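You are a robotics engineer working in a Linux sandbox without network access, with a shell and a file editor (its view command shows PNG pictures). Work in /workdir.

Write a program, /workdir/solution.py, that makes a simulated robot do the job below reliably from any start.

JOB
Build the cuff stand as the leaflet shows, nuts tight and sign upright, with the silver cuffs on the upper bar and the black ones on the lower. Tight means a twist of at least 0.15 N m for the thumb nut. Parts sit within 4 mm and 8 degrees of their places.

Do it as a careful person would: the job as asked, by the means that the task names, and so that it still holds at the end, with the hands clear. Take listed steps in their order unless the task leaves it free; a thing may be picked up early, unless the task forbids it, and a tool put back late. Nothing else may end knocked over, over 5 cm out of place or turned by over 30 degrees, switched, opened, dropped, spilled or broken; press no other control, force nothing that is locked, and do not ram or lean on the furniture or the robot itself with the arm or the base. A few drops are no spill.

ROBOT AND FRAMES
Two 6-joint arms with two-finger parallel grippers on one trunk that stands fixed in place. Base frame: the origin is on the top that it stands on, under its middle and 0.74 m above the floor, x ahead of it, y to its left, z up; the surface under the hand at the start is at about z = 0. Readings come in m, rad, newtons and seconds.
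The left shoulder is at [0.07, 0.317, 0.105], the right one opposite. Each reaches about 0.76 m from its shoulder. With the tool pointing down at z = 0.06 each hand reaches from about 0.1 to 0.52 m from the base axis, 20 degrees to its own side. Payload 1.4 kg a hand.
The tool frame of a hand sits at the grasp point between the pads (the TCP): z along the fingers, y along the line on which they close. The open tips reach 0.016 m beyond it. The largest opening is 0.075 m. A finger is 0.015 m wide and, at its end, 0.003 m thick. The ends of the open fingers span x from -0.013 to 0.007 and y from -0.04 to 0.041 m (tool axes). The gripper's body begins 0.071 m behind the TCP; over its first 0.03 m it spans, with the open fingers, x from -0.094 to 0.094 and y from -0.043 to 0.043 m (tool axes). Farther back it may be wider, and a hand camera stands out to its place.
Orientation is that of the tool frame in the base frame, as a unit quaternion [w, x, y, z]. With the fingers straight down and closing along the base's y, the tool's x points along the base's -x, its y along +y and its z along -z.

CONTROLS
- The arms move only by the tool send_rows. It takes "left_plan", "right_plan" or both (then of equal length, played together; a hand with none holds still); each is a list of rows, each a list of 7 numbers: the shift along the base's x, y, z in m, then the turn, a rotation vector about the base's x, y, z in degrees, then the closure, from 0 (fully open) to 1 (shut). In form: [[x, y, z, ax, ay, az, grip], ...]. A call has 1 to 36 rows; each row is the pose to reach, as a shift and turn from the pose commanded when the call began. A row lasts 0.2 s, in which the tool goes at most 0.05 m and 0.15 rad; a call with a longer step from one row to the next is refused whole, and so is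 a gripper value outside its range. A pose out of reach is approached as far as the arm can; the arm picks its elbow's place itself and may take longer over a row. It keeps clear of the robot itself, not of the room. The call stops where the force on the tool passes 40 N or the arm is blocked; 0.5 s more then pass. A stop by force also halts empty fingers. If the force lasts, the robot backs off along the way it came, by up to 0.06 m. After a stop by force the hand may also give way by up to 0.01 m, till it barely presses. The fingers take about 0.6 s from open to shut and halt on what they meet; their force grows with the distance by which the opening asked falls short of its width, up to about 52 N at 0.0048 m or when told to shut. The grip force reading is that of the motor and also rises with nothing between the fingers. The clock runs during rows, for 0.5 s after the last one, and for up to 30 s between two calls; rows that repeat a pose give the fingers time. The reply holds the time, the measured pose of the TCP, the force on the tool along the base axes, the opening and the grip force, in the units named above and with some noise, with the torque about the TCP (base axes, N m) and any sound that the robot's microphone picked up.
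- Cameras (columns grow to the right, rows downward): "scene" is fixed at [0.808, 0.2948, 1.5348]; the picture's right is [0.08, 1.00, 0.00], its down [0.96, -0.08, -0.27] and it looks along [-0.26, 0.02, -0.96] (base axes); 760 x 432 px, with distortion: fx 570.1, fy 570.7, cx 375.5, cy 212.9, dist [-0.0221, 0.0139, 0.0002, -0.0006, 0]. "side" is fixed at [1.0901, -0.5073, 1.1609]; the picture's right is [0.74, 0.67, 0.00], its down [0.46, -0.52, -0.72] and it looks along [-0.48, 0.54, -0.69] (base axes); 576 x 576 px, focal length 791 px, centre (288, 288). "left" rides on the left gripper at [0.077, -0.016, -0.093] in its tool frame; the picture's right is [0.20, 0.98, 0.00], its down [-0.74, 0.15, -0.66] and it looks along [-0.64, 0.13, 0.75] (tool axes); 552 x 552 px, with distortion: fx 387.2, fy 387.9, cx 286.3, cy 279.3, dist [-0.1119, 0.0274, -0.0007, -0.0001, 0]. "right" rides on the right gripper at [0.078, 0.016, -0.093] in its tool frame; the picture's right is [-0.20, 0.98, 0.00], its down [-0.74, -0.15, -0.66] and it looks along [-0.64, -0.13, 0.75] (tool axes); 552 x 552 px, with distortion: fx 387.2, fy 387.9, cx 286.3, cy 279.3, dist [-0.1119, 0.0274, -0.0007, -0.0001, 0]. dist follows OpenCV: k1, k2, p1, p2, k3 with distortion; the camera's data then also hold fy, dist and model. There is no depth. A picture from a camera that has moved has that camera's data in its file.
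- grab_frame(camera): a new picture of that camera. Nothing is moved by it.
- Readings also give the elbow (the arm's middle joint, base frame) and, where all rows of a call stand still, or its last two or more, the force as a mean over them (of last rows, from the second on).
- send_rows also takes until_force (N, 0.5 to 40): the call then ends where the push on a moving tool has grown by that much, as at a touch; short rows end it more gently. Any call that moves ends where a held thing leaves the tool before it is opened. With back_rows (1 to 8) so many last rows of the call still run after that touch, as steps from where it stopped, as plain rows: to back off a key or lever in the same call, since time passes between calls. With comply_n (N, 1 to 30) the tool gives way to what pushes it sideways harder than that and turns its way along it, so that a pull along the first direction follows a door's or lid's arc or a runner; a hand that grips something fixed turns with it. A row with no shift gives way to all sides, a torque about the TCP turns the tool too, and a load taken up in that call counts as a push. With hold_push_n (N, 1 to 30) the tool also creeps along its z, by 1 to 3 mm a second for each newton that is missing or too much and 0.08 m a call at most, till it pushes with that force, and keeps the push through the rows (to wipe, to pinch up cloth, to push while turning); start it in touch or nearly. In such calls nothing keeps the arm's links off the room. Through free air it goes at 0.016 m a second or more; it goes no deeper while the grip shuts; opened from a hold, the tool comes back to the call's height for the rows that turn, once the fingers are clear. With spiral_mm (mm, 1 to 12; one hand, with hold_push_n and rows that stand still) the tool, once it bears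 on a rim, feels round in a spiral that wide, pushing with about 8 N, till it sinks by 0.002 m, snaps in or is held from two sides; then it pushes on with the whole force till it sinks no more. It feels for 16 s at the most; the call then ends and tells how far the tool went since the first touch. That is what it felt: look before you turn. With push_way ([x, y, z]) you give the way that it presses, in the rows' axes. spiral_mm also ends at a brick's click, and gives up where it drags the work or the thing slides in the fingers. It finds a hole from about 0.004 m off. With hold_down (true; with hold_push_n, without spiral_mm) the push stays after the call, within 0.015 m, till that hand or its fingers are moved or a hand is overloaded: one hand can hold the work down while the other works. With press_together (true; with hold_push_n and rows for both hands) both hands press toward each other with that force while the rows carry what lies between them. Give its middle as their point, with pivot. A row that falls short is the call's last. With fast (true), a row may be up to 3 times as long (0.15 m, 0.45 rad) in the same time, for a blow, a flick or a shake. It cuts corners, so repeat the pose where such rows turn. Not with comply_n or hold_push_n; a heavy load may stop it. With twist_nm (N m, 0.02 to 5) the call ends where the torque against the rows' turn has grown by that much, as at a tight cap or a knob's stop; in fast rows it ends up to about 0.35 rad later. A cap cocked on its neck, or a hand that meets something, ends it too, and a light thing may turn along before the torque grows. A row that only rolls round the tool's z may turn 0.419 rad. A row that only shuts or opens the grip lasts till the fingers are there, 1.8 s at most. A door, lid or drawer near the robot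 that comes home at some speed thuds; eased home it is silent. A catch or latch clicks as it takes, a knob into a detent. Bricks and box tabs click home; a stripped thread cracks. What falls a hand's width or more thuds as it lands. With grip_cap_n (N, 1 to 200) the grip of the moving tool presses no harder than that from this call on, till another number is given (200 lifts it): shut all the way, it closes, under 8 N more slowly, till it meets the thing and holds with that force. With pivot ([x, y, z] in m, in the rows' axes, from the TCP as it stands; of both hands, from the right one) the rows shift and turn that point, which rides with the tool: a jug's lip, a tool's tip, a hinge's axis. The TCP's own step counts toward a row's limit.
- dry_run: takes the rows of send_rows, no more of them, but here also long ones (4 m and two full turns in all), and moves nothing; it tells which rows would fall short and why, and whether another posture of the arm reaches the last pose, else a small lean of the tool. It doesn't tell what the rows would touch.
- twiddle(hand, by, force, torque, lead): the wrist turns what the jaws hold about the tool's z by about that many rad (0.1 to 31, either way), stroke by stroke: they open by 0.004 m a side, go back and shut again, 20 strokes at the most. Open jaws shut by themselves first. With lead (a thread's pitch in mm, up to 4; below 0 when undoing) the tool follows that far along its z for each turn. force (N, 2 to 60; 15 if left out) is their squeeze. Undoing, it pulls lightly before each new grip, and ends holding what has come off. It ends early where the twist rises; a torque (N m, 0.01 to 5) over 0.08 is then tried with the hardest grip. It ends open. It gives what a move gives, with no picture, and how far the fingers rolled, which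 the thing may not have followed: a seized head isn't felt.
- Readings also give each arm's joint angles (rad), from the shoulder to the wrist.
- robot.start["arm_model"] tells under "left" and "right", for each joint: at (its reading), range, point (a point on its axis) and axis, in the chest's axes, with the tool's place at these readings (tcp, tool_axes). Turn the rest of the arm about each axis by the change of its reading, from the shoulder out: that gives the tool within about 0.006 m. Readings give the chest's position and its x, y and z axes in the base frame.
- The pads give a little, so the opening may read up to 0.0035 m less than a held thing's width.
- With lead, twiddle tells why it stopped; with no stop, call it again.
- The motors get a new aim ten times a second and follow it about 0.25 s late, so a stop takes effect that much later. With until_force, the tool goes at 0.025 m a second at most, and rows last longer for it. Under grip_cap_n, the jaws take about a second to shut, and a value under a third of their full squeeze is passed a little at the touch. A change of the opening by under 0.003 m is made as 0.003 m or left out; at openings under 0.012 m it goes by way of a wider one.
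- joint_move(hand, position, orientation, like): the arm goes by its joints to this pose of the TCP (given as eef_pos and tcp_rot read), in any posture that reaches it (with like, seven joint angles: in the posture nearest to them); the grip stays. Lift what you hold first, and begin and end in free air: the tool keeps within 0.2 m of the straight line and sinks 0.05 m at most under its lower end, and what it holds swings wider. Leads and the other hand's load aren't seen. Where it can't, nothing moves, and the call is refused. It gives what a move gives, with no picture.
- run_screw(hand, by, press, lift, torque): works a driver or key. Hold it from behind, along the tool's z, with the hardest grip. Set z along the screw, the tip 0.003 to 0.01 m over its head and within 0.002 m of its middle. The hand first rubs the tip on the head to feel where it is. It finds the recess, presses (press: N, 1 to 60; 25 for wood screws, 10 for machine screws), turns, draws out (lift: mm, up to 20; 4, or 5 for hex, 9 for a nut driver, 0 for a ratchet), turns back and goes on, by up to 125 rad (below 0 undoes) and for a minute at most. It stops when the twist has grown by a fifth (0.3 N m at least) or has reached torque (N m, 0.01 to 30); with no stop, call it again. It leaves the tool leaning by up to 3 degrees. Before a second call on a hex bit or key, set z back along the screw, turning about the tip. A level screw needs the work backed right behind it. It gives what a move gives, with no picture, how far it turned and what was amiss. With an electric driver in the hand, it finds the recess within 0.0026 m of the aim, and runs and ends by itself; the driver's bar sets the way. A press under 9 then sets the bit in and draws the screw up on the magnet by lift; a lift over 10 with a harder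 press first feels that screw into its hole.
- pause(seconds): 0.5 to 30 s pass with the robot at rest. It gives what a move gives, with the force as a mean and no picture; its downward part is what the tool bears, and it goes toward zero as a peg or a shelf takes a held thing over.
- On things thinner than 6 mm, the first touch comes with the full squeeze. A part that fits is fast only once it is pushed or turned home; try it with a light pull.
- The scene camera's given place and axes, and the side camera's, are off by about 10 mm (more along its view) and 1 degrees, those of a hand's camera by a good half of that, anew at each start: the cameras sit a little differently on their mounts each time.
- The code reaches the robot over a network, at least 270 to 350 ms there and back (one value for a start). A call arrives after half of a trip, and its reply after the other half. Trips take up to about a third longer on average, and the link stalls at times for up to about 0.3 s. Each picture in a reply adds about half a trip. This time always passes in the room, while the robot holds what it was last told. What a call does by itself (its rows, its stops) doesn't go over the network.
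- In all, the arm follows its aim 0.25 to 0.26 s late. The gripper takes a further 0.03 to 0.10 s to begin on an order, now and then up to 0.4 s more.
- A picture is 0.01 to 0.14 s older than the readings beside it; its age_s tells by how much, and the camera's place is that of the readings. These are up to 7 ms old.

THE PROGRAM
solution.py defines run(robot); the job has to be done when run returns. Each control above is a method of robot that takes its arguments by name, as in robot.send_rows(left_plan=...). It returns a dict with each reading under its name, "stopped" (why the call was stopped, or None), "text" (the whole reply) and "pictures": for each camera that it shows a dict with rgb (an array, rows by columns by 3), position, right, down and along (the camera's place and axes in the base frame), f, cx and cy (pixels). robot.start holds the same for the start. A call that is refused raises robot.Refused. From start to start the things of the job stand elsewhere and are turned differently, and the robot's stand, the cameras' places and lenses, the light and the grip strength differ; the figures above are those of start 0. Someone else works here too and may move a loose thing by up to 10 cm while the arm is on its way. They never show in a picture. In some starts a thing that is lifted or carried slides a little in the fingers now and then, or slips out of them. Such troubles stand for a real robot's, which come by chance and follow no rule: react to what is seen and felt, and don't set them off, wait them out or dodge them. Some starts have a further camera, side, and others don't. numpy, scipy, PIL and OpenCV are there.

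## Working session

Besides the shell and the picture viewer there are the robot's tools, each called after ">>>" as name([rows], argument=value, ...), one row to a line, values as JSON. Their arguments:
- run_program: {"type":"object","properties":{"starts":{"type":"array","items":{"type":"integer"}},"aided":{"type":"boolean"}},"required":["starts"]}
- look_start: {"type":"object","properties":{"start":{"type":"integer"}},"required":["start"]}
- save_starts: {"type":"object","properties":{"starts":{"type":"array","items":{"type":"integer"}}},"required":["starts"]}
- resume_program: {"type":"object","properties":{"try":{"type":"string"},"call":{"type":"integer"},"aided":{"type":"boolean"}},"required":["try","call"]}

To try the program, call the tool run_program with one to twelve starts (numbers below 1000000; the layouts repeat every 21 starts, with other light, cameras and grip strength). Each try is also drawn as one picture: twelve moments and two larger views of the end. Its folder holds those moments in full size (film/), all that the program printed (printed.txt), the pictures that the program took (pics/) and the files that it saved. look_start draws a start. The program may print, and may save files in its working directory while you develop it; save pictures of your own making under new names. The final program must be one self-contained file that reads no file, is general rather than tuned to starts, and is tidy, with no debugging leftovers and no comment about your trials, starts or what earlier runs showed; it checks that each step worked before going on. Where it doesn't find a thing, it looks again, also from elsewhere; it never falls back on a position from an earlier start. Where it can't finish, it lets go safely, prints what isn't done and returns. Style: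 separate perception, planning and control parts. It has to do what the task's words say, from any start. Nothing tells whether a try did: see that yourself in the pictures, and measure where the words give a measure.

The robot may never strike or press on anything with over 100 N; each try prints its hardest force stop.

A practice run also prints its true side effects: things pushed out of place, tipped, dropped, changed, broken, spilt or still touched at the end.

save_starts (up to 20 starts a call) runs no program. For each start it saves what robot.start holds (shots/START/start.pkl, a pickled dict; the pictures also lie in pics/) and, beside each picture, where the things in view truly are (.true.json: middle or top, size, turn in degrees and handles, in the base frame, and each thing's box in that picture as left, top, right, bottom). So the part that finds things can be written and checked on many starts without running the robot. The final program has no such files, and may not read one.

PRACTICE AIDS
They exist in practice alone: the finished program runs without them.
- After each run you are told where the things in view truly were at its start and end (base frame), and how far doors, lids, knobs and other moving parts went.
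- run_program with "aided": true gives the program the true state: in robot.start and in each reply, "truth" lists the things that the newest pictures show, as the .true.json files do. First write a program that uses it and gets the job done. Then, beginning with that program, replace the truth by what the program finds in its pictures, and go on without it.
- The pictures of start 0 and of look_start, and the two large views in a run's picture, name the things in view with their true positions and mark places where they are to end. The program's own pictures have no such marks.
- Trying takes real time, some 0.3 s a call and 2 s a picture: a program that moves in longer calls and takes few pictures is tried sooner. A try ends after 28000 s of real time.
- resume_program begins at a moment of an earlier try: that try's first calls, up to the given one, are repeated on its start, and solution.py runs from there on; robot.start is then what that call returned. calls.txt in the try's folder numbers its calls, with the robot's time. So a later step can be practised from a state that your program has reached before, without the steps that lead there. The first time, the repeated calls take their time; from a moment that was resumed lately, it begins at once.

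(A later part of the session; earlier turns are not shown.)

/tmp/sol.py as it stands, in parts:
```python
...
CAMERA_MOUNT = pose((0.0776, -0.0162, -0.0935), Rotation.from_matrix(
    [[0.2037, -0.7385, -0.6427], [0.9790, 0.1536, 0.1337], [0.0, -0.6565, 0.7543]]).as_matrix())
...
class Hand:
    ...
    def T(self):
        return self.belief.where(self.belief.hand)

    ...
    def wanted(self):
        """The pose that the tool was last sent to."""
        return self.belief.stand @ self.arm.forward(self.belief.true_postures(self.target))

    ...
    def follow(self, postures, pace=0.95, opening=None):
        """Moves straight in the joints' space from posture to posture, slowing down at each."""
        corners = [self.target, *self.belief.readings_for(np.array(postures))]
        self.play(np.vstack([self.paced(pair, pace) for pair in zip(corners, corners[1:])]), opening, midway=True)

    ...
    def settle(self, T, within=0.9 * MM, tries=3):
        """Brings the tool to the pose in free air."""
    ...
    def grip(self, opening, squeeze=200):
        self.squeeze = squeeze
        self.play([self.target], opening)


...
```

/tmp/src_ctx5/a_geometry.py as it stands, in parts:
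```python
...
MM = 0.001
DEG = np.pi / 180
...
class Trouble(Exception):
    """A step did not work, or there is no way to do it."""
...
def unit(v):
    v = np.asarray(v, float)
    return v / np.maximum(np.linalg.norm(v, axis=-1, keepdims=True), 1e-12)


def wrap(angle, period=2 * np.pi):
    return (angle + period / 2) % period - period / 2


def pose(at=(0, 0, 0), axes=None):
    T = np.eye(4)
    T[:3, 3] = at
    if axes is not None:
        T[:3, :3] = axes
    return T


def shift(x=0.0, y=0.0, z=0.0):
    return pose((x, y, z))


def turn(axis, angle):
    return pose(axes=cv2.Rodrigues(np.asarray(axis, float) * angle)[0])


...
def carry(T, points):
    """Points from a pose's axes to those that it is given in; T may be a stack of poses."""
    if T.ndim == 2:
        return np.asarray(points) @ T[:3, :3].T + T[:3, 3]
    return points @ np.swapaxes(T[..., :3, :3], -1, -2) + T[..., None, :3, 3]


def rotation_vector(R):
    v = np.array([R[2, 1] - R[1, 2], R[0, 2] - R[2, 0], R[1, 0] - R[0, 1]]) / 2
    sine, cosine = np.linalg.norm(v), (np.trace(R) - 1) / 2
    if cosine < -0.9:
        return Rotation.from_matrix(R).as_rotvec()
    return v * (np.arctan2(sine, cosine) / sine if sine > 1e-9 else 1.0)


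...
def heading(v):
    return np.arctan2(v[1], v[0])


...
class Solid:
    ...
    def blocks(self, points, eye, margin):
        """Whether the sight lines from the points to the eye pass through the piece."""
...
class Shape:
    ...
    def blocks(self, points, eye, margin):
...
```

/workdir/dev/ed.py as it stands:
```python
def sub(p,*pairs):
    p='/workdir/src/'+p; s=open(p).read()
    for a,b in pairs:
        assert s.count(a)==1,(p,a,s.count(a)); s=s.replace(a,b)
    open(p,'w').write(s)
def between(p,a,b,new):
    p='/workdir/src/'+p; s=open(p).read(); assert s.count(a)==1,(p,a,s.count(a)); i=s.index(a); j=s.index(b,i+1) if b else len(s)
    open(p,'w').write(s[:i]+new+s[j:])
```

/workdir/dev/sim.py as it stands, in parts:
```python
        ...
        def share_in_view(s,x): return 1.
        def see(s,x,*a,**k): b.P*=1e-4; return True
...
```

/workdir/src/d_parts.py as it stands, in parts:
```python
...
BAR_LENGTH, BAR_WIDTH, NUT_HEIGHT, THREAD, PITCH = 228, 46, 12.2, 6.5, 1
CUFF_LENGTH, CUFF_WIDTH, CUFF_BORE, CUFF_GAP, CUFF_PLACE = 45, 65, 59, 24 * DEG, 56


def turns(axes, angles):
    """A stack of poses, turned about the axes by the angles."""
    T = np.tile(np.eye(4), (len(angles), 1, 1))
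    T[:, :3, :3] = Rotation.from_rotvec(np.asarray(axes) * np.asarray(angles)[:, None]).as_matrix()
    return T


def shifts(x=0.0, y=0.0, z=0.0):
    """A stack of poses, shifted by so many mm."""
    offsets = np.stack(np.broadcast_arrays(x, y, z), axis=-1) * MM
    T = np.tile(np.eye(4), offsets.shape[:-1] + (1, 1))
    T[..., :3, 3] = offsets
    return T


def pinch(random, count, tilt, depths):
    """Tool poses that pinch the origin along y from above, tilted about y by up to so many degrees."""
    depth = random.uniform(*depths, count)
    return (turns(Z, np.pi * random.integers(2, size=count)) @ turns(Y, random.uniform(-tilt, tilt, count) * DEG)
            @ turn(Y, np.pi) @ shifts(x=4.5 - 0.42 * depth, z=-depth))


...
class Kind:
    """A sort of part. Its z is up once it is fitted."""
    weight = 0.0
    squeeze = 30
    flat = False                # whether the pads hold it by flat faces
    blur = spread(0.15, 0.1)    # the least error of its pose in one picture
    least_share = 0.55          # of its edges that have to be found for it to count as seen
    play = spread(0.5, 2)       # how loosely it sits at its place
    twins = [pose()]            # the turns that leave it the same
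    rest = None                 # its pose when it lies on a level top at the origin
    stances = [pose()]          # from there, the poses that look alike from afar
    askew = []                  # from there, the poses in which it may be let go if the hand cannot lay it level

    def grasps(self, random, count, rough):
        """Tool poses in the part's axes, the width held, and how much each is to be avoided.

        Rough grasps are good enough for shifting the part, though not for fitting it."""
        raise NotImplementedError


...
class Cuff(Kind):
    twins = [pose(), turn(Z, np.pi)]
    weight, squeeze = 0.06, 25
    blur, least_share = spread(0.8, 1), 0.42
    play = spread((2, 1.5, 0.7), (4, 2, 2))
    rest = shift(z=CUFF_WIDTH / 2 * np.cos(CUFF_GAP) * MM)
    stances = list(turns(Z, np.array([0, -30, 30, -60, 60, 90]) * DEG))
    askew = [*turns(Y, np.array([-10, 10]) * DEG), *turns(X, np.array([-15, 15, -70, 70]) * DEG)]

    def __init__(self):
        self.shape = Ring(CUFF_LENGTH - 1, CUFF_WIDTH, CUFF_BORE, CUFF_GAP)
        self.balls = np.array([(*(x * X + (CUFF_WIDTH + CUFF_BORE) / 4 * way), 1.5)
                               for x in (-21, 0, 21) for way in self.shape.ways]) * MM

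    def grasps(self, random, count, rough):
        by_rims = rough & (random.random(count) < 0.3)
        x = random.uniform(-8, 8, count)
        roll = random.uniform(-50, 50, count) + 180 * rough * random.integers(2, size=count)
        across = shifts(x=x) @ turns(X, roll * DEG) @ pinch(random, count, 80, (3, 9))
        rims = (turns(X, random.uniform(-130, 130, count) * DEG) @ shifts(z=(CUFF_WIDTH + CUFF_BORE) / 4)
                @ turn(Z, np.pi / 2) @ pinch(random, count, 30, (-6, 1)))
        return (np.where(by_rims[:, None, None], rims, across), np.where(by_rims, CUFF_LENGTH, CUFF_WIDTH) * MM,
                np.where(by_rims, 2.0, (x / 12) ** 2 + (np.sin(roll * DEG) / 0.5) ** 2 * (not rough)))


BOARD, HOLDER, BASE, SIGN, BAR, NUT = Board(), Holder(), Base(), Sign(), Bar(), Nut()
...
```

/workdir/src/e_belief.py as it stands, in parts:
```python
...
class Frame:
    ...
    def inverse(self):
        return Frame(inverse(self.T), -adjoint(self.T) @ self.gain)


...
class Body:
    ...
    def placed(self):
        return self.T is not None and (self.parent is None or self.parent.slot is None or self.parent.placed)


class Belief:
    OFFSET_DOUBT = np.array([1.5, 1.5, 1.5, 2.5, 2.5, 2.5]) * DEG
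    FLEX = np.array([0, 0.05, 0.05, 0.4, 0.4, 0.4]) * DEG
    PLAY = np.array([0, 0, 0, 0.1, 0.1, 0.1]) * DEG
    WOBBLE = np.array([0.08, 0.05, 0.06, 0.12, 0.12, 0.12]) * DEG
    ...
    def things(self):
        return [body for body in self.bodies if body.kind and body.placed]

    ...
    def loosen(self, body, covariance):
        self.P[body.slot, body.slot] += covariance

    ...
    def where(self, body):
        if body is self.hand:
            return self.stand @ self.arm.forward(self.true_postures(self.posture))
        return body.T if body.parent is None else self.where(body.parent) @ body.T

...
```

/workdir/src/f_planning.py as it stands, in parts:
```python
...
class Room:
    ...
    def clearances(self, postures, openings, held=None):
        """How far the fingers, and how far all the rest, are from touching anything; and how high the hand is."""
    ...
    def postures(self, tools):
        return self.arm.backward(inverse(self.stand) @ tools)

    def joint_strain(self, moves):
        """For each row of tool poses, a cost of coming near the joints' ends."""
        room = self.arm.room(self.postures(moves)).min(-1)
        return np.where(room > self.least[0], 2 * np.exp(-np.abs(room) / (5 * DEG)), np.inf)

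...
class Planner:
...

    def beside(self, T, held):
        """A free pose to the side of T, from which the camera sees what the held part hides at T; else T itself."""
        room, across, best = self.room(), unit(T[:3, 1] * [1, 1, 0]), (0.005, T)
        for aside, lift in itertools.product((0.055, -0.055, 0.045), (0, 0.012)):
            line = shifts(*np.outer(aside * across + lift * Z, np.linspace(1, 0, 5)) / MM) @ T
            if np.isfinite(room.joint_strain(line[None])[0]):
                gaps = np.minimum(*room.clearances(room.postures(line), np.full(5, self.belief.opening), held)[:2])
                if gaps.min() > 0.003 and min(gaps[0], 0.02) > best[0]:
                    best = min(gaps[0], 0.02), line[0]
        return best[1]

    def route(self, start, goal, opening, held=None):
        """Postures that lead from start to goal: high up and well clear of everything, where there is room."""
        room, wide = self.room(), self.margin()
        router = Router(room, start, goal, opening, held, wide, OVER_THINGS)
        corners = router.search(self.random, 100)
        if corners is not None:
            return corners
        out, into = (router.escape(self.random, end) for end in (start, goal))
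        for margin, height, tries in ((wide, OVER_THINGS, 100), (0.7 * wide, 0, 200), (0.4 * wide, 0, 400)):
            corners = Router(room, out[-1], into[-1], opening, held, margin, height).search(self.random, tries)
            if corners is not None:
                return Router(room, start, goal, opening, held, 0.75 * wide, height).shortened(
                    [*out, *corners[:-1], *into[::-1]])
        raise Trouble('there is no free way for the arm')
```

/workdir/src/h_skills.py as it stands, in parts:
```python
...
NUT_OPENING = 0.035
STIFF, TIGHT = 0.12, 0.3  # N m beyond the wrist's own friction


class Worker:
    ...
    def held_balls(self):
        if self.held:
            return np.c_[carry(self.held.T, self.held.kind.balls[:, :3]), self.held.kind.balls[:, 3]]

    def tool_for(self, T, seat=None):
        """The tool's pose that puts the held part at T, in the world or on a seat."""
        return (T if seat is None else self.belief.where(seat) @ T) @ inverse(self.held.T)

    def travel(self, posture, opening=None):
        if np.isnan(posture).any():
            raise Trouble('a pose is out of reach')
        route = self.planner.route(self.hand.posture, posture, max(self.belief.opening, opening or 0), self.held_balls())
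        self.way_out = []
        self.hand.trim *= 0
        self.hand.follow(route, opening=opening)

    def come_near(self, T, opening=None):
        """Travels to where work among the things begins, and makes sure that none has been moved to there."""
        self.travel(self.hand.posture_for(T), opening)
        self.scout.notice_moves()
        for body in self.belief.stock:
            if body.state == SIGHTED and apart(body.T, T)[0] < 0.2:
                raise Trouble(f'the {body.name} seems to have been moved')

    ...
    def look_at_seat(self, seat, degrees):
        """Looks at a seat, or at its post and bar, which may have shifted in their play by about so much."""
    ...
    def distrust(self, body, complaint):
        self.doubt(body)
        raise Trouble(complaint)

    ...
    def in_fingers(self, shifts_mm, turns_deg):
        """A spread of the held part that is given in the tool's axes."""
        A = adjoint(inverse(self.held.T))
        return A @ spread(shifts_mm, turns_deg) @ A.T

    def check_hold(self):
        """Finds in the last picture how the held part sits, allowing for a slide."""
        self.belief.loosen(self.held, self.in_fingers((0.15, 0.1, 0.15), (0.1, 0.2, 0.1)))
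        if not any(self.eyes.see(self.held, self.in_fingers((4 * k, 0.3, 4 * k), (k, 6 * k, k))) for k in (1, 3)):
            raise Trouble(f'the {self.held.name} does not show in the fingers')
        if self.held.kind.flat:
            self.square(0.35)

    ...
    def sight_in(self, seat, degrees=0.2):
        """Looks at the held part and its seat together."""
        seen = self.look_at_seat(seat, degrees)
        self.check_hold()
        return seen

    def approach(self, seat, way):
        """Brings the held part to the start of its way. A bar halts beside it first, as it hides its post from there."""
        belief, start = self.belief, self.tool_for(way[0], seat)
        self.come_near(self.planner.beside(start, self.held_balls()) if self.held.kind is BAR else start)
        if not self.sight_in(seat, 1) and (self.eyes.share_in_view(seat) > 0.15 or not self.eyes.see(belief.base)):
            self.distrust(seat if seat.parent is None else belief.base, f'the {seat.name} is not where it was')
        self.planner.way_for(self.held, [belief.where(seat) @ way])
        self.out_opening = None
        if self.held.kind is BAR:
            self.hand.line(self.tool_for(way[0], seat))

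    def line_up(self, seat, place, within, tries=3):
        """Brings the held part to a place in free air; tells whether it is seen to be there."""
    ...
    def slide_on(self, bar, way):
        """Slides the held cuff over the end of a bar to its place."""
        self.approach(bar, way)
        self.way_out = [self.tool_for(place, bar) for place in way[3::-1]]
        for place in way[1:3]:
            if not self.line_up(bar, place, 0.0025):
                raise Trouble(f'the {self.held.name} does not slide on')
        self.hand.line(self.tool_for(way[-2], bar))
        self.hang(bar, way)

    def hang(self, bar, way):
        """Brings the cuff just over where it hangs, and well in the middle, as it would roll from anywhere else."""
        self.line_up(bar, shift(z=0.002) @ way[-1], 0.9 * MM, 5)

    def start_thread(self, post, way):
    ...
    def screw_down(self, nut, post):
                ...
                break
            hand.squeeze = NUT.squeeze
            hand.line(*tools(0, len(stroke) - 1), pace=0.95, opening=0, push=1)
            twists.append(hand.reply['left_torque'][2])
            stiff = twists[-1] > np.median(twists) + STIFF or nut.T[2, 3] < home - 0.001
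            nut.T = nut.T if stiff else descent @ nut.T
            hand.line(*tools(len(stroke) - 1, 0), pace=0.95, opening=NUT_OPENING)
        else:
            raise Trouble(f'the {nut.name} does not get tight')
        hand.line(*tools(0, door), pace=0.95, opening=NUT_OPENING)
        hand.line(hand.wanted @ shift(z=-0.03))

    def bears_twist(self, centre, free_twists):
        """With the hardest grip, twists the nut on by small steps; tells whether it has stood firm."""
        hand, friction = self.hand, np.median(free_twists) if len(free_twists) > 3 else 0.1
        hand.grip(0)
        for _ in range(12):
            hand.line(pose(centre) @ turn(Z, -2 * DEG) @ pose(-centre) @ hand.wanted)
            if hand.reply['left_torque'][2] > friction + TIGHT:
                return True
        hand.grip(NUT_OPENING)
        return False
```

View /workdir/runs/038_start57/film.png

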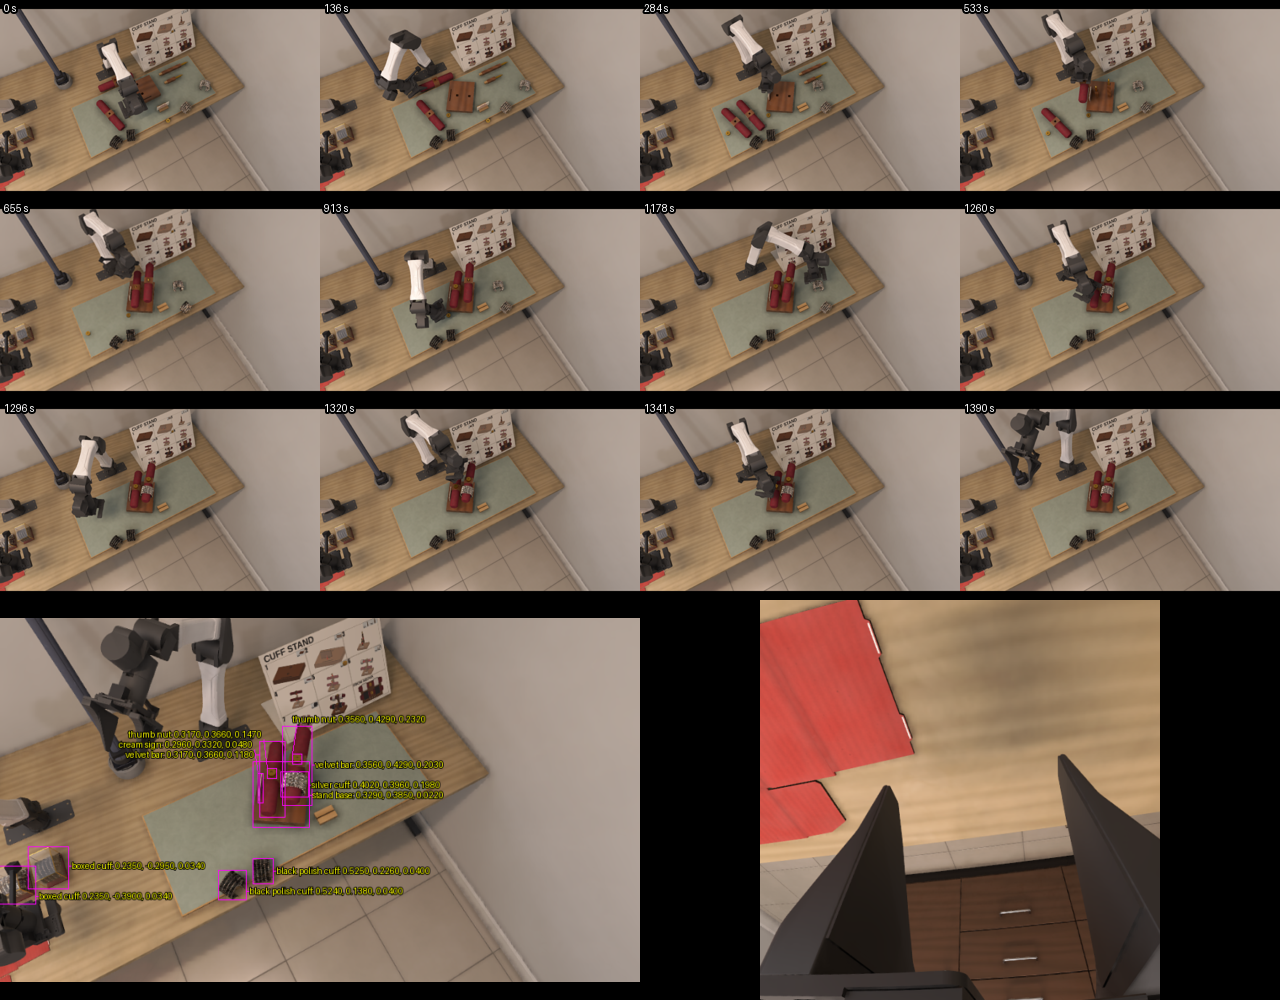

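```bash
cd /workdir; ls runs/038_start57 | head; ls runs/038_start57/pics | grep png | tail -45 | tr '\n' ' '; tail -75 runs/038_start57/calls.txt | cut -c1-150
```

```text
calls.txt
film
film.png
pics
printed.txt
solution.py
539_left.png 541_scene.png 542_left.png 548_left.png 553_left.png 554_scene.png 556_left.png 557_scene.png 559_left.png 560_scene.png 562_left.png 563_scene.png 565_left.png 566_scene.png 568_left.png 569_scene.png 571_left.png 573_left.png 575_left.png 576_scene.png 578_left.png 579_scene.png 581_left.png 582_scene.png 584_left.png 585_scene.png 587_left.png 588_scene.png 590_left.png 591_scene.png 593_left.png 594_scene.png 596_left.png 597_scene.png 599_left.png 600_scene.png 602_left.png 603_scene.png 605_left.png 606_scene.png 608_left.png 610_left.png 612_left.png 613_scene.png 615_left.png 503 1224.2 s grab_frame
504 1227.0 s send_rows
505 1228.4 s send_rows
506 1230.1 s send_rows
507 1231.9 s send_rows
508 1233.8 s send_rows
509 1234.2 s grab_frame
510 1237.2 s send_rows
511 1238.3 s send_rows
512 1239.8 s send_rows
513 1245.8 s send_rows
514 1246.2 s grab_frame
515 1246.8 s grab_frame
516 1252.0 s send_rows
517 1252.3 s grab_frame
518 1252.9 s grab_frame
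519 1258.3 s send_rows
520 1258.8 s grab_frame
521 1259.8 s grab_frame
522 1263.0 s send_rows
523 1263.4 s grab_frame
524 1264.0 s grab_frame
525 1268.0 s send_rows
526 1268.4 s grab_frame
527 1268.9 s grab_frame
528 1271.9 s send_rows
529 1272.3 s grab_frame
530 1273.3 s grab_frame
531 1280.0 s send_rows
532 1280.3 s grab_frame
533 1285.2 s send_rows
534 1285.5 s grab_frame
535 1295.4 s send_rows
536 1295.8 s grab_frame
537 1296.4 s grab_frame
538 1301.0 s send_rows
539 1301.3 s grab_frame
540 1302.0 s grab_frame
541 1305.5 s send_rows
542 1305.8 s grab_frame
543 1306.8 s grab_frame
544 1311.5 s send_rows
545 1311.9 s grab_frame
546 1312.5 s grab_frame
547 1318.9 s send_rows
548 1319.3 s grab_frame
549 1319.9 s grab_frame
550 1323.7 s send_rows
551 1324.1 s grab_frame
552 1325.0 s grab_frame
553 1328.9 s send_rows
554 1329.3 s grab_frame
555 1329.9 s grab_frame
556 1335.3 s send_rows
557 1335.6 s grab_frame
558 1336.3 s grab_frame
559 1339.3 s send_rows
560 1339.6 s grab_frame
561 1340.6 s grab_frame
562 1344.3 s send_rows
563 1344.7 s grab_frame
564 1345.3 s grab_frame
565 1349.3 s send_rows
566 1349.8 s grab_frame
567 1350.4 s grab_frame
568 1355.4 s send_rows
569 1355.8 s grab_frame
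570 1361.0 s send_rows
571 1361.3 s grab_frame
572 1371.0 s send_rows
573 1371.3 s grab_frame
574 1372.3 s grab_frame
575 1380.3 s send_rows
576 1380.7 s grab_frame
577 1389.7 s send_rows
```

```bash
cd /workdir; ls runs/038_start57/pics | grep png | tail -66 | head -24| tr '\n' ' '; sed -n 470,514p runs/038_start57/calls.txt | tr '\n' ';'; cat dev/mont.py
```

```text
434_scene.png 435_left.png 437_left.png 440_left.png 445_left.png 447_left.png 450_left.png 461_left.png 471_left.png 482_left.png 493_left.png 503_left.png 508_left.png 517_scene.png 518_left.png 524_left.png 526_scene.png 527_left.png 529_left.png 531_left.png 536_left.png 539_left.png 541_scene.png 542_left.png 470 1161.0 s send_rows;471 1162.5 s send_rows;472 1164.0 s send_rows;473 1165.6 s send_rows;474 1167.1 s send_rows;475 1170.8 s send_rows;476 1172.5 s send_rows;477 1177.2 s send_rows;478 1177.5 s grab_frame;479 1178.4 s grab_frame;480 1181.1 s send_rows;481 1182.4 s send_rows;482 1184.0 s send_rows;483 1185.7 s send_rows;484 1187.6 s send_rows;485 1188.0 s grab_frame;486 1195.1 s send_rows;487 1195.5 s grab_frame;488 1196.3 s grab_frame;489 1199.2 s send_rows;490 1199.6 s grab_frame;491 1202.8 s send_rows;492 1203.2 s grab_frame;493 1206.2 s send_rows;494 1207.7 s send_rows;495 1208.9 s send_rows;496 1210.2 s send_rows;497 1210.6 s grab_frame;498 1212.9 s send_rows;499 1214.8 s send_rows;500 1215.2 s grab_frame;501 1223.0 s send_rows;502 1223.4 s grab_frame;503 1224.2 s grab_frame;504 1227.0 s send_rows;505 1228.4 s send_rows;506 1230.1 s send_rows;507 1231.9 s send_rows;508 1233.8 s send_rows;509 1234.2 s grab_frame;510 1237.2 s send_rows;511 1238.3 s send_rows;512 1239.8 s send_rows;513 1245.8 s send_rows;514 1246.2 s grab_frame;import cv2,sys,glob,numpy as np,os
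def mont(files,out,cols=3,scale=1.0,rot=False):
    ims=[]
    for f in files:
        im=cv2.imread(f) if isinstance(f,str) else f
        if rot: im=im[::-1,::-1].copy()
        im=cv2.resize(im,None,fx=scale,fy=scale,interpolation=cv2.INTER_CUBIC if scale>1 else cv2.INTER_AREA)
        if isinstance(f,str): cv2.putText(im,os.path.basename(f)[:-4],(4,14),0,0.5,(0,255,255),1)
        ims.append(im)
    H=max(i.shape[0] for i in ims);W=max(i.shape[1] for i in ims)
    rows=(len(ims)+cols-1)//cols
    M=np.zeros((rows*H,cols*W,3),np.uint8)
    for k,im in enumerate(ims): M[k//cols*H:k//cols*H+im.shape[0],k%cols*W:k%cols*W+im.shape[1]]=im
    cv2.imwrite(out,M)
if __name__=='__main__':
    cols=int(sys.argv[1]);sc=float(sys.argv[2]);mont(sys.argv[3:],'/workdir/dev/m.png',abs(cols),sc,cols<0)
```

```bash
cd /workdir/runs/038_start57/pics; python3 ../../../dev/mont.py 4 0.62 518_left.png 524_left.png 527_left.png 529_left.png 531_left.png 536_left.png 539_left.png 542_left.png 548_left.png 553_left.png 556_left.png 559_left.png
```

```text
(no output)
```

View /workdir/dev/m.png

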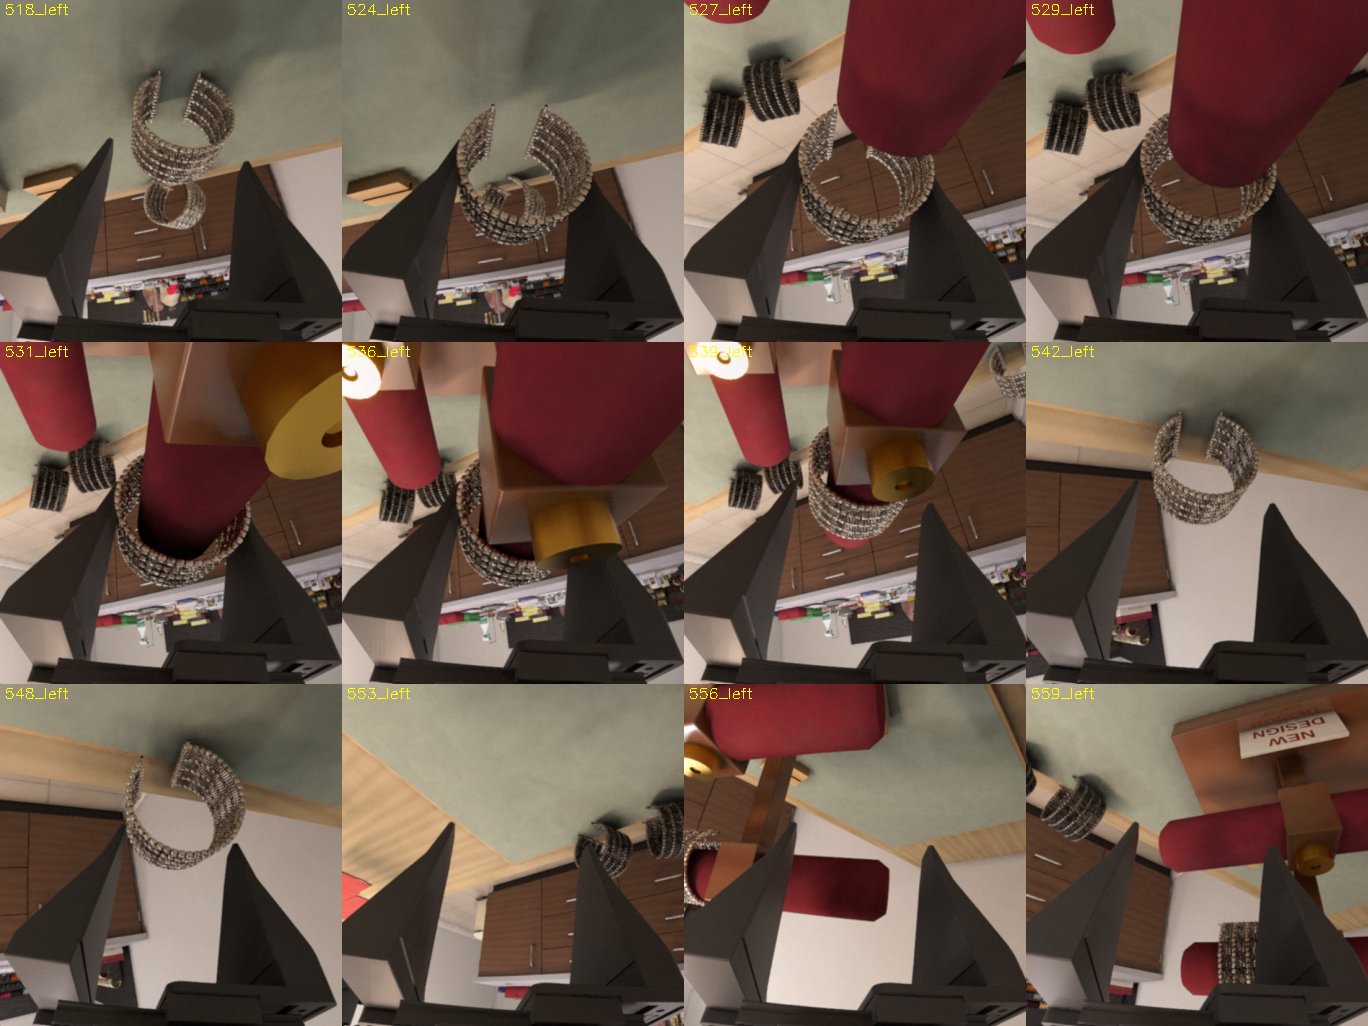

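```bash
cd /workdir/runs/038_start57/pics; ls | grep png | sed -n '75,135p' | tr '\n' ' '; grep -n " 6[0-9][0-9]\.\| 5[5-9][0-9]\.\| 7[0-4][0-9]\." ../calls.txt | awk -F: '{print $2}' | sed 's/ s send_rows/R/; s/ s grab_frame/G/' | tr '\n' ';'
```

```text
239_scene.png 240_left.png 243_left.png 247_left.png 249_left.png 253_left.png 256_scene.png 257_left.png 262_left.png 264_scene.png 265_left.png 269_left.png 277_left.png 281_left.png 284_scene.png 285_left.png 291_left.png 294_scene.png 295_left.png 299_scene.png 300_left.png 304_scene.png 305_left.png 309_scene.png 310_left.png 314_scene.png 315_left.png 320_left.png 323_left.png 331_left.png 335_left.png 338_left.png 340_scene.png 341_left.png 346_left.png 348_scene.png 349_left.png 352_left.png 355_left.png 360_left.png 362_left.png 365_left.png 376_left.png 387_left.png 398_left.png 409_left.png 414_left.png 425_scene.png 426_left.png 432_left.png 434_scene.png 435_left.png 437_left.png 440_left.png 445_left.png 447_left.png 450_left.png 461_left.png 471_left.png 482_left.png 493_left.png 247 550.7R;248 552.2R;249 552.5G;250 554.8R;251 556.1R;252 558.0R;253 558.4G;254 566.2R;255 566.6G;256 567.6G;257 570.4R;258 571.7R;259 573.4R;260 574.9R;261 576.8R;262 577.2G;263 586.3R;264 589.6R;265 590.0G;266 591.0G;267 593.5R;268 594.7R;269 596.1R;270 596.4G;271 597.5G;272 600.1R;273 601.3R;274 602.6R;275 603.0G;276 604.0G;277 606.6R;278 607.8R;279 609.1R;280 609.5G;281 610.5G;282 613.2R;283 614.4R;284 615.6R;285 616.0G;286 617.0G;287 620.6R;288 622.2R;289 623.5R;290 624.8R;291 625.2G;292 627.5R;293 628.8R;294 629.1G;295 631.8R;296 633.2R;297 634.7R;298 636.1R;299 637.6R;300 639.2R;301 640.7R;302 641.0G;303 643.6R;304 644.9R;305 646.8R;306 647.1G;307 655.0R;308 655.4G;309 662.2R;310 662.6G;311 663.6G;312 666.1R;313 667.8R;314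 669.9R;315 671.8R;316 672.1G;317 677.7R;318 678.1G;319 679.1G;320 681.7R;321 683.0R;322 683.4G;323 686.1R;324 687.4R;325 687.8G;326 690.3R;327 694.2R;328 695.5R;329 697.4R;330 697.8G;331 700.6R;332 701.0G;333 703.9R;334 707.4R;335 707.8G;336 710.4R;337 715.3R;338 720.2R;339 725.0R;340 729.9R;341 734.8R;342 739.7R;343 744.6R;344 749.6R;
```

```bash
cd /workdir/runs/038_start57/pics; python3 ../../../dev/mont.py 4 0.6 291_left.png 295_left.png 300_left.png 305_left.png 310_left.png 315_left.png 320_left.png 323_left.png
```

```text
(no output)
```

View /workdir/dev/m.png

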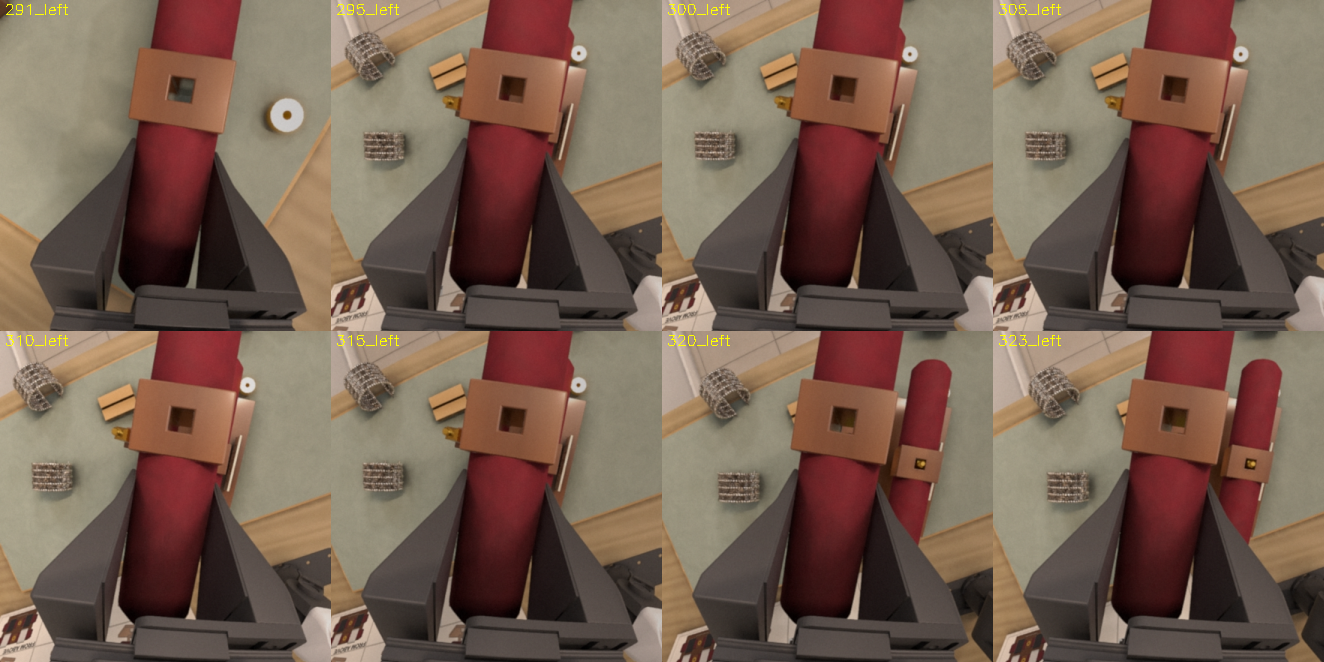

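```bash
cd /workdir
grep -n "def way_down" -A18 src/f_planning.py; cat dev/ed.py; cat dev/drops.py | head -30; python3 dev/drops.py 037; grep -n "def blocks" -B1 -A16 src/a_geometry.py
```

```text
275:    def way_down(self, kind, grasp, rests, room):
276-        """The best plan to lay a part down at one of the rests: level, or else as little askew as the grasp allows."""
277-        best, twins = NO_PLAN, np.array(kind.twins)
278-        for stance in (pose(), *kind.askew):
279-            stance = shift(z=-carry(kind.rest @ stance, kind.shape.points)[:, 2].min()) @ stance
280-            penalty = 8 * apart(pose(), stance)[1]
281-            upright = twins[np.argsort((kind.rest @ stance @ twins @ grasp.T)[:, 2, 2])[:2]]
282-            ends = (rests[:, None] @ inverse(kind.rest) @ pose(stance[:3, 3]) @ kind.rest
283-                    @ pose(axes=stance[:3, :3]) @ upright).reshape(-1, 4, 4)
284-            if len(ends) and penalty < best.cost:
285-                moves = taking(ends @ grasp.T)
286-                costs = penalty + cheapest(room.joint_strain(moves), lambda k: room.space_strain(
287-                    moves[k], np.full(len(k), min(grasp.width + LET_GO, FULL_OPENING))), 1)
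288-                if costs.min() < best.cost:
289-                    best = Plan(costs.min(), grasp, np.array([shift(z=LIFT), pose()]) @ ends[costs.argmin()])
290-        return best
291-
292-    def lay_down(self, body, grasp):
293-        """A way to a free place for the part in the fingers."""
def sub(p,*pairs):
    p='/workdir/src/'+p; s=open(p).read()
    for a,b in pairs:
        assert s.count(a)==1,(p,a,s.count(a)); s=s.replace(a,b)
    open(p,'w').write(s)
def between(p,a,b,new):
    p='/workdir/src/'+p; s=open(p).read(); assert s.count(a)==1,(p,a,s.count(a)); i=s.index(a); j=s.index(b,i+1) if b else len(s)
    open(p,'w').write(s[:i]+new+s[j:])
"""lists slip-outs: what, in which step, and the truth before/after"""
import sys,glob,pickle,re,numpy as np
for d in sorted(sum((glob.glob('/workdir/runs/%s*'%a) for a in sys.argv[1:]),[])):
    try: L=open(d+'/log.txt').read().split('\n')
    except: continue
    step=''; pic=None
    for i,l in enumerate(L):
        if l.startswith('==== STEP'): step=l[10:]
        if l.startswith('    PIC'): pic=int(l.split()[1])
        if 'left the tool' in l and l.startswith('     >'):
            nxt=[int(x.split()[1]) for x in L[i:] if x.startswith('    PIC')][:3]
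            def tr(n):
                try: return pickle.load(open(d+'/v_%03d.pkl'%n,'rb'))['truth']
                except: return []
            a=tr(pic); ch=[]
            for n in nxt:
                b=tr(n); ch=[t for t in b if not any(u['name']==t['name'] and np.abs(np.subtract(u['centre'],t['centre'])).max()<.003 for u in a) and any(u['name']==t['name'] for u in a) and 'leaflet' not in t['name'] and 'boxed' not in t['name']]
                if ch: break
            was=[u for u in a if any(u['name']==t['name'] for t in ch) and not any(u['name']==t['name'] and np.abs(np.subtract(u['centre'],t['centre'])).max()<.003 for t in b)]
            f=lambda t:'%s %s t%d'%(t['name'][:11],np.round(np.array(t['centre'])*1000).astype(int),t['tilt'])
            print(d[-11:],step,'pic',pic,re.search(r'> (\d+) rows t ([\d.]+)',l).groups(),re.search(r'row \d+',l).group(),'|',*map(f,was),'->',*map(f,ch), 'THUD' if 'thud' in l else '')
037_start45 lower bar pic 192 ('5', '473.8') row 5 | -> 
037_start46 placing the base pic 30 ('7', '110.9') row 6 | stand base [247 471  22] t0 -> stand base [244 470  22] t0 
037_start46 tall post pic 175 ('29', '422.0') row 7 | tall post [268 630  52] t90 -> tall post [290 650  19] t90 THUD
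037_start46 lower nut pic 300 ('28', '676.6') row 8 | thumb nut [353 656  46] t0 -> thumb nut [365 587  15] t0 THUD
037_start49 upper bar pic 213 ('35', '464.9') row 9 | velvet bar [173 137  66] t0 -> velvet bar [267 -44  30] t10 
037_start53 upper bar pic 183 ('21', '382.5') row 9 | velvet bar [196 141  65] t0 -> velvet bar [357 -23  32] t5 THUD
037_start53 second silver cuff pic 512 ('31', '1147.9') row 24 | silver cuff [422 785  73] t0 -> silver cuff [378 311  39] t167 THUD
037_start56 upper nut pic 431 ('3', '1116.7') row 3 | velvet bar [371 431 203] t2 tall post [374 433 126] t2 thumb nut [370 431 232] t2 -> velvet bar [377 435 203] t0 tall post [377 436 126] t0 thumb nut [377 436 232] t0 
128-
129:    def blocks(self, points, eye, margin):
130-        """Whether the sight lines from the points to the eye pass through the piece."""
131-        start = points @ self.planes[:, :3].T + self.planes[:, 3] - margin
132-        slope = self.planes[:, :3] @ eye + self.planes[:, 3] - margin - start
133-        cross = -start / np.where(np.abs(slope) < 1e-12, 1e-12, slope)
134-        enter = np.where(slope < 0, cross, 0).max(1)
135-        leave = np.where(slope >= 0, cross, 1).min(1)
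136-        return enter < leave
137-
138-
139-def box(xs, ys, zs, rounding=0.0):
140-    """A box from its ranges in mm; a single number is a width about zero."""
141-    ranges = [(-r / 2, r / 2) if np.isscalar(r) else r for r in (xs, ys, zs)]
142-    corners = np.array(list(itertools.product(*ranges)), float)
143-    if rounding:
144-        signs = np.array(list(itertools.product((-1, 1), repeat=3)))
145-        insets = [order for inset in ((0, 0.732, 0.732), (0.268, 0.268, 0.732)) for order in itertools.permutations(inset)]
--
196-
197:    def blocks(self, points, eye, margin):
198-        hidden = np.zeros(len(points), bool)
199-        rays = unit(points - eye)
200-        for solid in self.solids:
201-            near = np.linalg.norm(np.cross(rays, solid.centre - eye), axis=1) < solid.radius + 2 * abs(margin)
202-            if near.any():
203-                hidden[near] |= solid.blocks(points[near], eye, margin)
204-        return hidden
205-
206-    def seen_from(self, eye):
207-        """Indices of the edge points that show from there."""
208-        rays = unit(eye - self.points)
209-        left, right = (rays * self.left).sum(1), (rays * self.right).sum(1)
210-        shown = np.flatnonzero(np.where(self.sharp, np.maximum(left, right) > 0.03, left * right < 0))
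211-        if self.bare:
212-            return shown
213-        starts = self.points[shown] + rays[shown] * 0.6 * MM
```

```bash
cd /workdir/dev; cat > e1.py <<'E'
from ed import *
between('f_planning.py','    def beside(self, T, held):','    def route(','''    def beside(self, T, body, seat):
        """A free pose to the side of T, from which the camera sees the seat that the held body hides at T; else T."""
        belief, room, across, best = self.belief, self.room(), unit(T[:3, 1] * [1, 1, 0]), (0.0, T)
        points = carry(belief.where(seat), seat.kind.shape.points[::10])
        eye = (inverse(body.T) @ CAMERA_MOUNT)[:3, 3]
        for aside, lift in itertools.product((0.045, -0.045, 0.06, -0.06, 0.075, -0.075), (0, 0.012)):
            line = shifts(*np.outer(aside * across + lift * Z, np.linspace(1, 0, 6)) / MM) @ T
            if np.isfinite(room.joint_strain(line[None])[0]):
                gaps = np.minimum(*room.clearances(room.postures(line), np.full(6, belief.opening), body.balls)[:2])
                hidden = body.kind.shape.blocks(carry(inverse(line[0] @ body.T), points), eye, 0).mean()
                merit = min(gaps[0], 0.02) / 0.02 + min(1 - hidden, 0.7) - abs(aside)
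                if gaps.min() > 0.003 and gaps[0] > 0.005 and merit > best[0]:
                    best = merit, line[0]
        return best[1]

''')
sub('e_belief.py',('''        return self.T is not None and (self.parent is None or self.parent.slot is None or self.parent.placed)
''','''        return self.T is not None and (self.parent is None or self.parent.slot is None or self.parent.placed)

    @property
    def balls(self):
        """The balls that stand for it, in its parent's axes."""
        return np.c_[carry(self.T, self.kind.balls[:, :3]), self.kind.balls[:, 3]]
'''))
sub('h_skills.py',
('''        if self.held:
            return np.c_[carry(self.held.T, self.held.kind.balls[:, :3]), self.held.kind.balls[:, 3]]
''','''        return self.held.balls if self.held else None
'''),
('''        self.hand.follow(route, opening=opening)
''','''        self.hand.follow(route, self.held.kind.pace if self.held else 0.95, opening)
'''),
('''        belief, start = self.belief, self.tool_for(way[0], seat)
        self.come_near(self.planner.beside(start, self.held_balls()) if self.held.kind is BAR else start)
        if not self.sight_in(seat, 1) and (self.eyes.share_in_view(seat) > 0.15 or not self.eyes.see(belief.base)):
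            self.distrust(seat if seat.parent is None else belief.base, f'the {seat.name} is not where it was')
''','''        belief, eyes, start = self.belief, self.eyes, self.tool_for(way[0], seat)
        self.come_near(self.planner.beside(start, self.held, seat) if self.held.kind is BAR else start)
        if not self.sight_in(seat, 1):
            if eyes.share_in_view(seat) > 0.15 or (eyes.share_in_view(belief.base) > 0.15 and not eyes.see(belief.base)):
                self.distrust(seat if seat.parent is None else belief.base, f'the {seat.name} is not where it was')
'''),
('''        self.belief.loosen(self.held, self.in_fingers((0.15, 0.1, 0.15), (0.1, 0.2, 0.1)))
''','''        self.belief.loosen(self.held, self.in_fingers(*self.held.kind.creep))
'''),
('''        self.hand.line(self.tool_for(way[-2], bar))
        self.hang(bar, way)
''','''        self.hang(bar, way)
'''),
('''        """Brings the cuff just over where it hangs, and well in the middle, as it would roll from anywhere else."""
        self.line_up(bar, shift(z=0.002) @ way[-1], 0.9 * MM, 5)
''','''        """Centres the cuff round the bar, as it would roll from anywhere else, and lowers it till it all but hangs."""
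        self.line_up(bar, way[-2], 1.2 * MM, 4)
        self.hand.settle(self.tool_for(shift(z=0.0015) @ way[-1], bar), 0.6 * MM, 2)
'''),
('''            raise Trouble(f'the {nut.name} does not get tight')
''','''            raise Trouble(f'the {nut.name} does not get tight')
        self.turn_post_back(nut, post)
'''),
('''        hand.grip(NUT_OPENING)
        return False
''','''        hand.grip(NUT_OPENING)
        return False

    def turn_post_back(self, nut, post):
        """Tightening has turned the post and its bar within their play; the tight nut serves to set them square again."""
        belief, hand, allowance = self.belief, self.hand, POST_PLAY
        bar = next(body for body in belief.things() if body.kind is BAR and body.parent is post)
        centre, start = belief.where(nut)[:3, 3], hand.T
        for _ in range(3):
            if not self.look_at_seat(post, 1.5):
                break
            skew = -wrap(heading(belief.between(belief.base, bar).T[:3, 0]), np.pi)
            allowance = POST_PLAY - rotation_vector(hand.T[:3, :3] @ start[:3, :3].T)[2]
            print('skew', skew / DEG, allowance / DEG, hand.reply['left_torque'])  # dev
            if min(skew, allowance) < 0.7 * DEG:
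                break
            lead = rotation_vector(hand.T[:3, :3] @ hand.wanted[:3, :3].T)[2]
            hand.line(pose(centre) @ turn(Z, max(lead, 0) + min(skew, allowance)) @ pose(-centre) @ hand.wanted)
'''),
('''STIFF, TIGHT = 0.12, 0.3  # N m beyond the wrist's own friction
''','''STIFF, TIGHT = 0.12, 0.3  # N m beyond the wrist's own friction
POST_PLAY = 4.5 * DEG     # a post turns at least so far in its hole before it bears on the other side
'''))
sub('d_parts.py',
('''    squeeze = 30
    flat = False ''','''    squeeze, pace = 30, 0.7     # how hard it is gripped (N), and at what share of the top speed it is carried
    creep = ((0.15, 0.1, 0.15), (0.1, 0.2, 0.1))  # how it may shift in the fingers between two pictures
    flat = False '''),
('''    weight, squeeze = 0.06, 25
''','''    weight, squeeze, pace = 0.06, 25, 0.4
    creep = ((0.8, 0.3, 0.8), (1, 1, 1))
'''),
('''        roll = random.uniform(-50, 50, count) + 180 * rough * random.integers(2, size=count)
        across = shifts(x=x) @ turns(X, roll * DEG) @ pinch(random, count, 80, (3, 9))
''','''        roll = CUFF_FACET * random.integers(-2, 3, count) + np.pi * rough * random.integers(2, size=count)
        across = shifts(x=x) @ turns(X, roll) @ pinch(random, count, 80, (-2, 6))
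'''),
('(np.sin(roll * DEG) / 0.5) ** 2','(np.sin(roll) / 0.5) ** 2'),
('''CUFF_LENGTH, CUFF_WIDTH, CUFF_BORE, CUFF_GAP, CUFF_PLACE = 45, 65, 59, 24 * DEG, 56
''','''CUFF_LENGTH, CUFF_WIDTH, CUFF_BORE, CUFF_PLACE = 45, 65, 59, 56
CUFF_GAP, CUFF_FACET = 24 * DEG, 26 * DEG  # half of the opening, and each of the twelve flats
'''))
E
python3 e1.py; grep -n "def wrap" -A4 ../src/a_geometry.py; grep -n "def heading" -A3 ../src/a_geometry.py; cat simall.sh; sed -n 1,60p sim.py | cut -c1-200
```

```text
28:def wrap(angle, period=2 * np.pi):
29-    return (angle + period / 2) % period - period / 2
30-
31-
32-def pose(at=(0, 0, 0), axes=None):
87:def heading(v):
88-    return np.arctan2(v[1], v[0])
89-
90-
#!/bin/bash
cd /workdir; printf '%s\n' "$@" | xargs -P2 -n3 python3 dev/sim.py 2>&1 | sort -n | sed -e 's/sunk 0.0 //; s/@first_/@1/g; s/@second_/@2/g; s/_cuff//g; s/_post//g; s/lower_/l/g; s/upper_/u/g; s/inf \//\//g'
"""dev only: runs the real job code without physics or pictures, to test the planning. python3 dev/sim.py [-v] layouts..."""
import os; os.environ['OMP_NUM_THREADS']=os.environ['OPENBLAS_NUM_THREADS']='1'
from aid import *
import g_control; g_control.VERBOSE=False
from i_job import *
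from p1 import layout,fill
from truth import start
import traceback,io,contextlib
POOLS={}
def make(s,jitter=0):
    class R: pass
    r=R(); r.start=start(s%21); job=Job(r); b=job.belief; h=job.hand; job.planner.pools=POOLS
    rnd=np.random.default_rng(s); b.errors*=0; fill(b,s%21)
    if s>=21:
        job.planner.random=rnd; b.errors[0]=rnd.standard_normal(6)*b.OFFSET_DOUBT; b.foot.T=b.foot.T@shift(*rnd.standard_normal(2)*.006)
        for x in rnd.permutation([x for x in b.stock if x.kind not in(HOLDER,BASE)])[:2]:
            for _ in range(50):
                T=shift(*rnd.uniform(-.07,.07,2))@x.T; c=carry(inverse(b.board.T)@T,x.kind.shape.corners)
                if job.planner.room(x).side_gaps(x.kind,T[None])[0]>.005 and (np.abs(c[:,:2])<[.42,.17]).all(): x.T=T; break
    b.P*=1e-4
    for x in b.stock: x.state=SIGHTED
    job.t=0; job.pics=0; job.drag=None
    def play(readings,opening=None,push=0.,midway=False):
        q=np.array(readings); job.t+=.2*len(q)+.9
        if (np.minimum(q-b.arm.limits[:,0],b.arm.limits[:,1]-q)<0).any(): raise Trouble('JOINT LIMIT')
        if (b.arm.own_gap(q)<0).any(): raise Trouble('SELF')
        if opening is not None:
            h.asked_opening=opening
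            b.opening=opening if opening>0 else job.width
        h.target=b.posture=q[-1]; tight=[x for x in b.things() if x.kind is NUT and x.parent not in(None,b.hand) and apart(b.where(x),h.T)[0]<.03]
        tz=.5 if tight and tight[0].T[2,3]<(tight[0].parent.kind.body+52.2)*MM else .08
        h.reply={'left_torque':[0,0,tz],'time':job.t}
    h.play=play; job.width=.02
    class E:
        def snap(s): job.pics+=1
        def see_fingers(s): pass
        def share_in_view(s,x): return 1.
        def see(s,x,*a,**k): b.P*=1e-4; return True
        see_lying=recognise=see
    job.eyes=E(); job.scout.notice_moves=lambda:None; job.scout.search=lambda *a:None
    grab,cb,sd,db=job.grab,job.carry_base,job.screw_down,job.drag_base
    def grab2(body,grasp): job.width=grasp.width-.001; grab(body,grasp)
    def cb2(plan): job.width=plan.grasp.width; print('carry',plan.cost); cb(plan)
    def db2(plan): job.width=0; print('carry-drag',plan.cost); db(plan._replace(way=[plan.way[0],plan.way[-1]@pose(-.02*unit((inverse(plan.way[-1])@plan.way[0])[:3,3])*-1)]))
    def sd2(*a): job.width=.023; sd(*a)
    job.grab,job.carry_base,job.screw_down,job.drag_base=grab2,cb2,sd2,db2
    return job
if __name__=='__main__':
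  V='-v' in sys.argv
  for s in [int(a) for a in sys.argv[1:] if a!='-v']:
    job=make(s); b=job.belief; t0=time.time(); out=io.StringIO(); res='OK'
    with contextlib.redirect_stdout(out):
        for name,f in job.steps()[:-1]+[('out',job.withdraw)]:
            print('@'+name.replace(' ','_'))
            if not job.attempt(name,f): res='FAIL'; break
    if V: print(out.getvalue())
    W=b.base.T; v=W[:3,3]-b.arm.foot; L=out.getvalue().split('\n')
    log=' '.join(l if not l[-1].isdigit() else ' '.join(l.split()[:-1])+' %.1f'%float(l.split()[-1]) for l in L if l.startswith(('@','direct','detour','aside','carry'))).replace('direct ','').replace(
    for a in('@finding_the_parts ','@placing_the_base ','@making_room ',' @out'): log=log.replace(a,'')
    print(s,res,'| r %.2f brg %.0f rel %.0f'%(np.linalg.norm(v[:2]),heading(v)/DEG,wrap(heading(W[:3,1])-heading(v))/DEG),'%.0fs cpu %.0fs |'%(job.t,time.time()-t0),log,[l[20:60] for l in L if l.start
```

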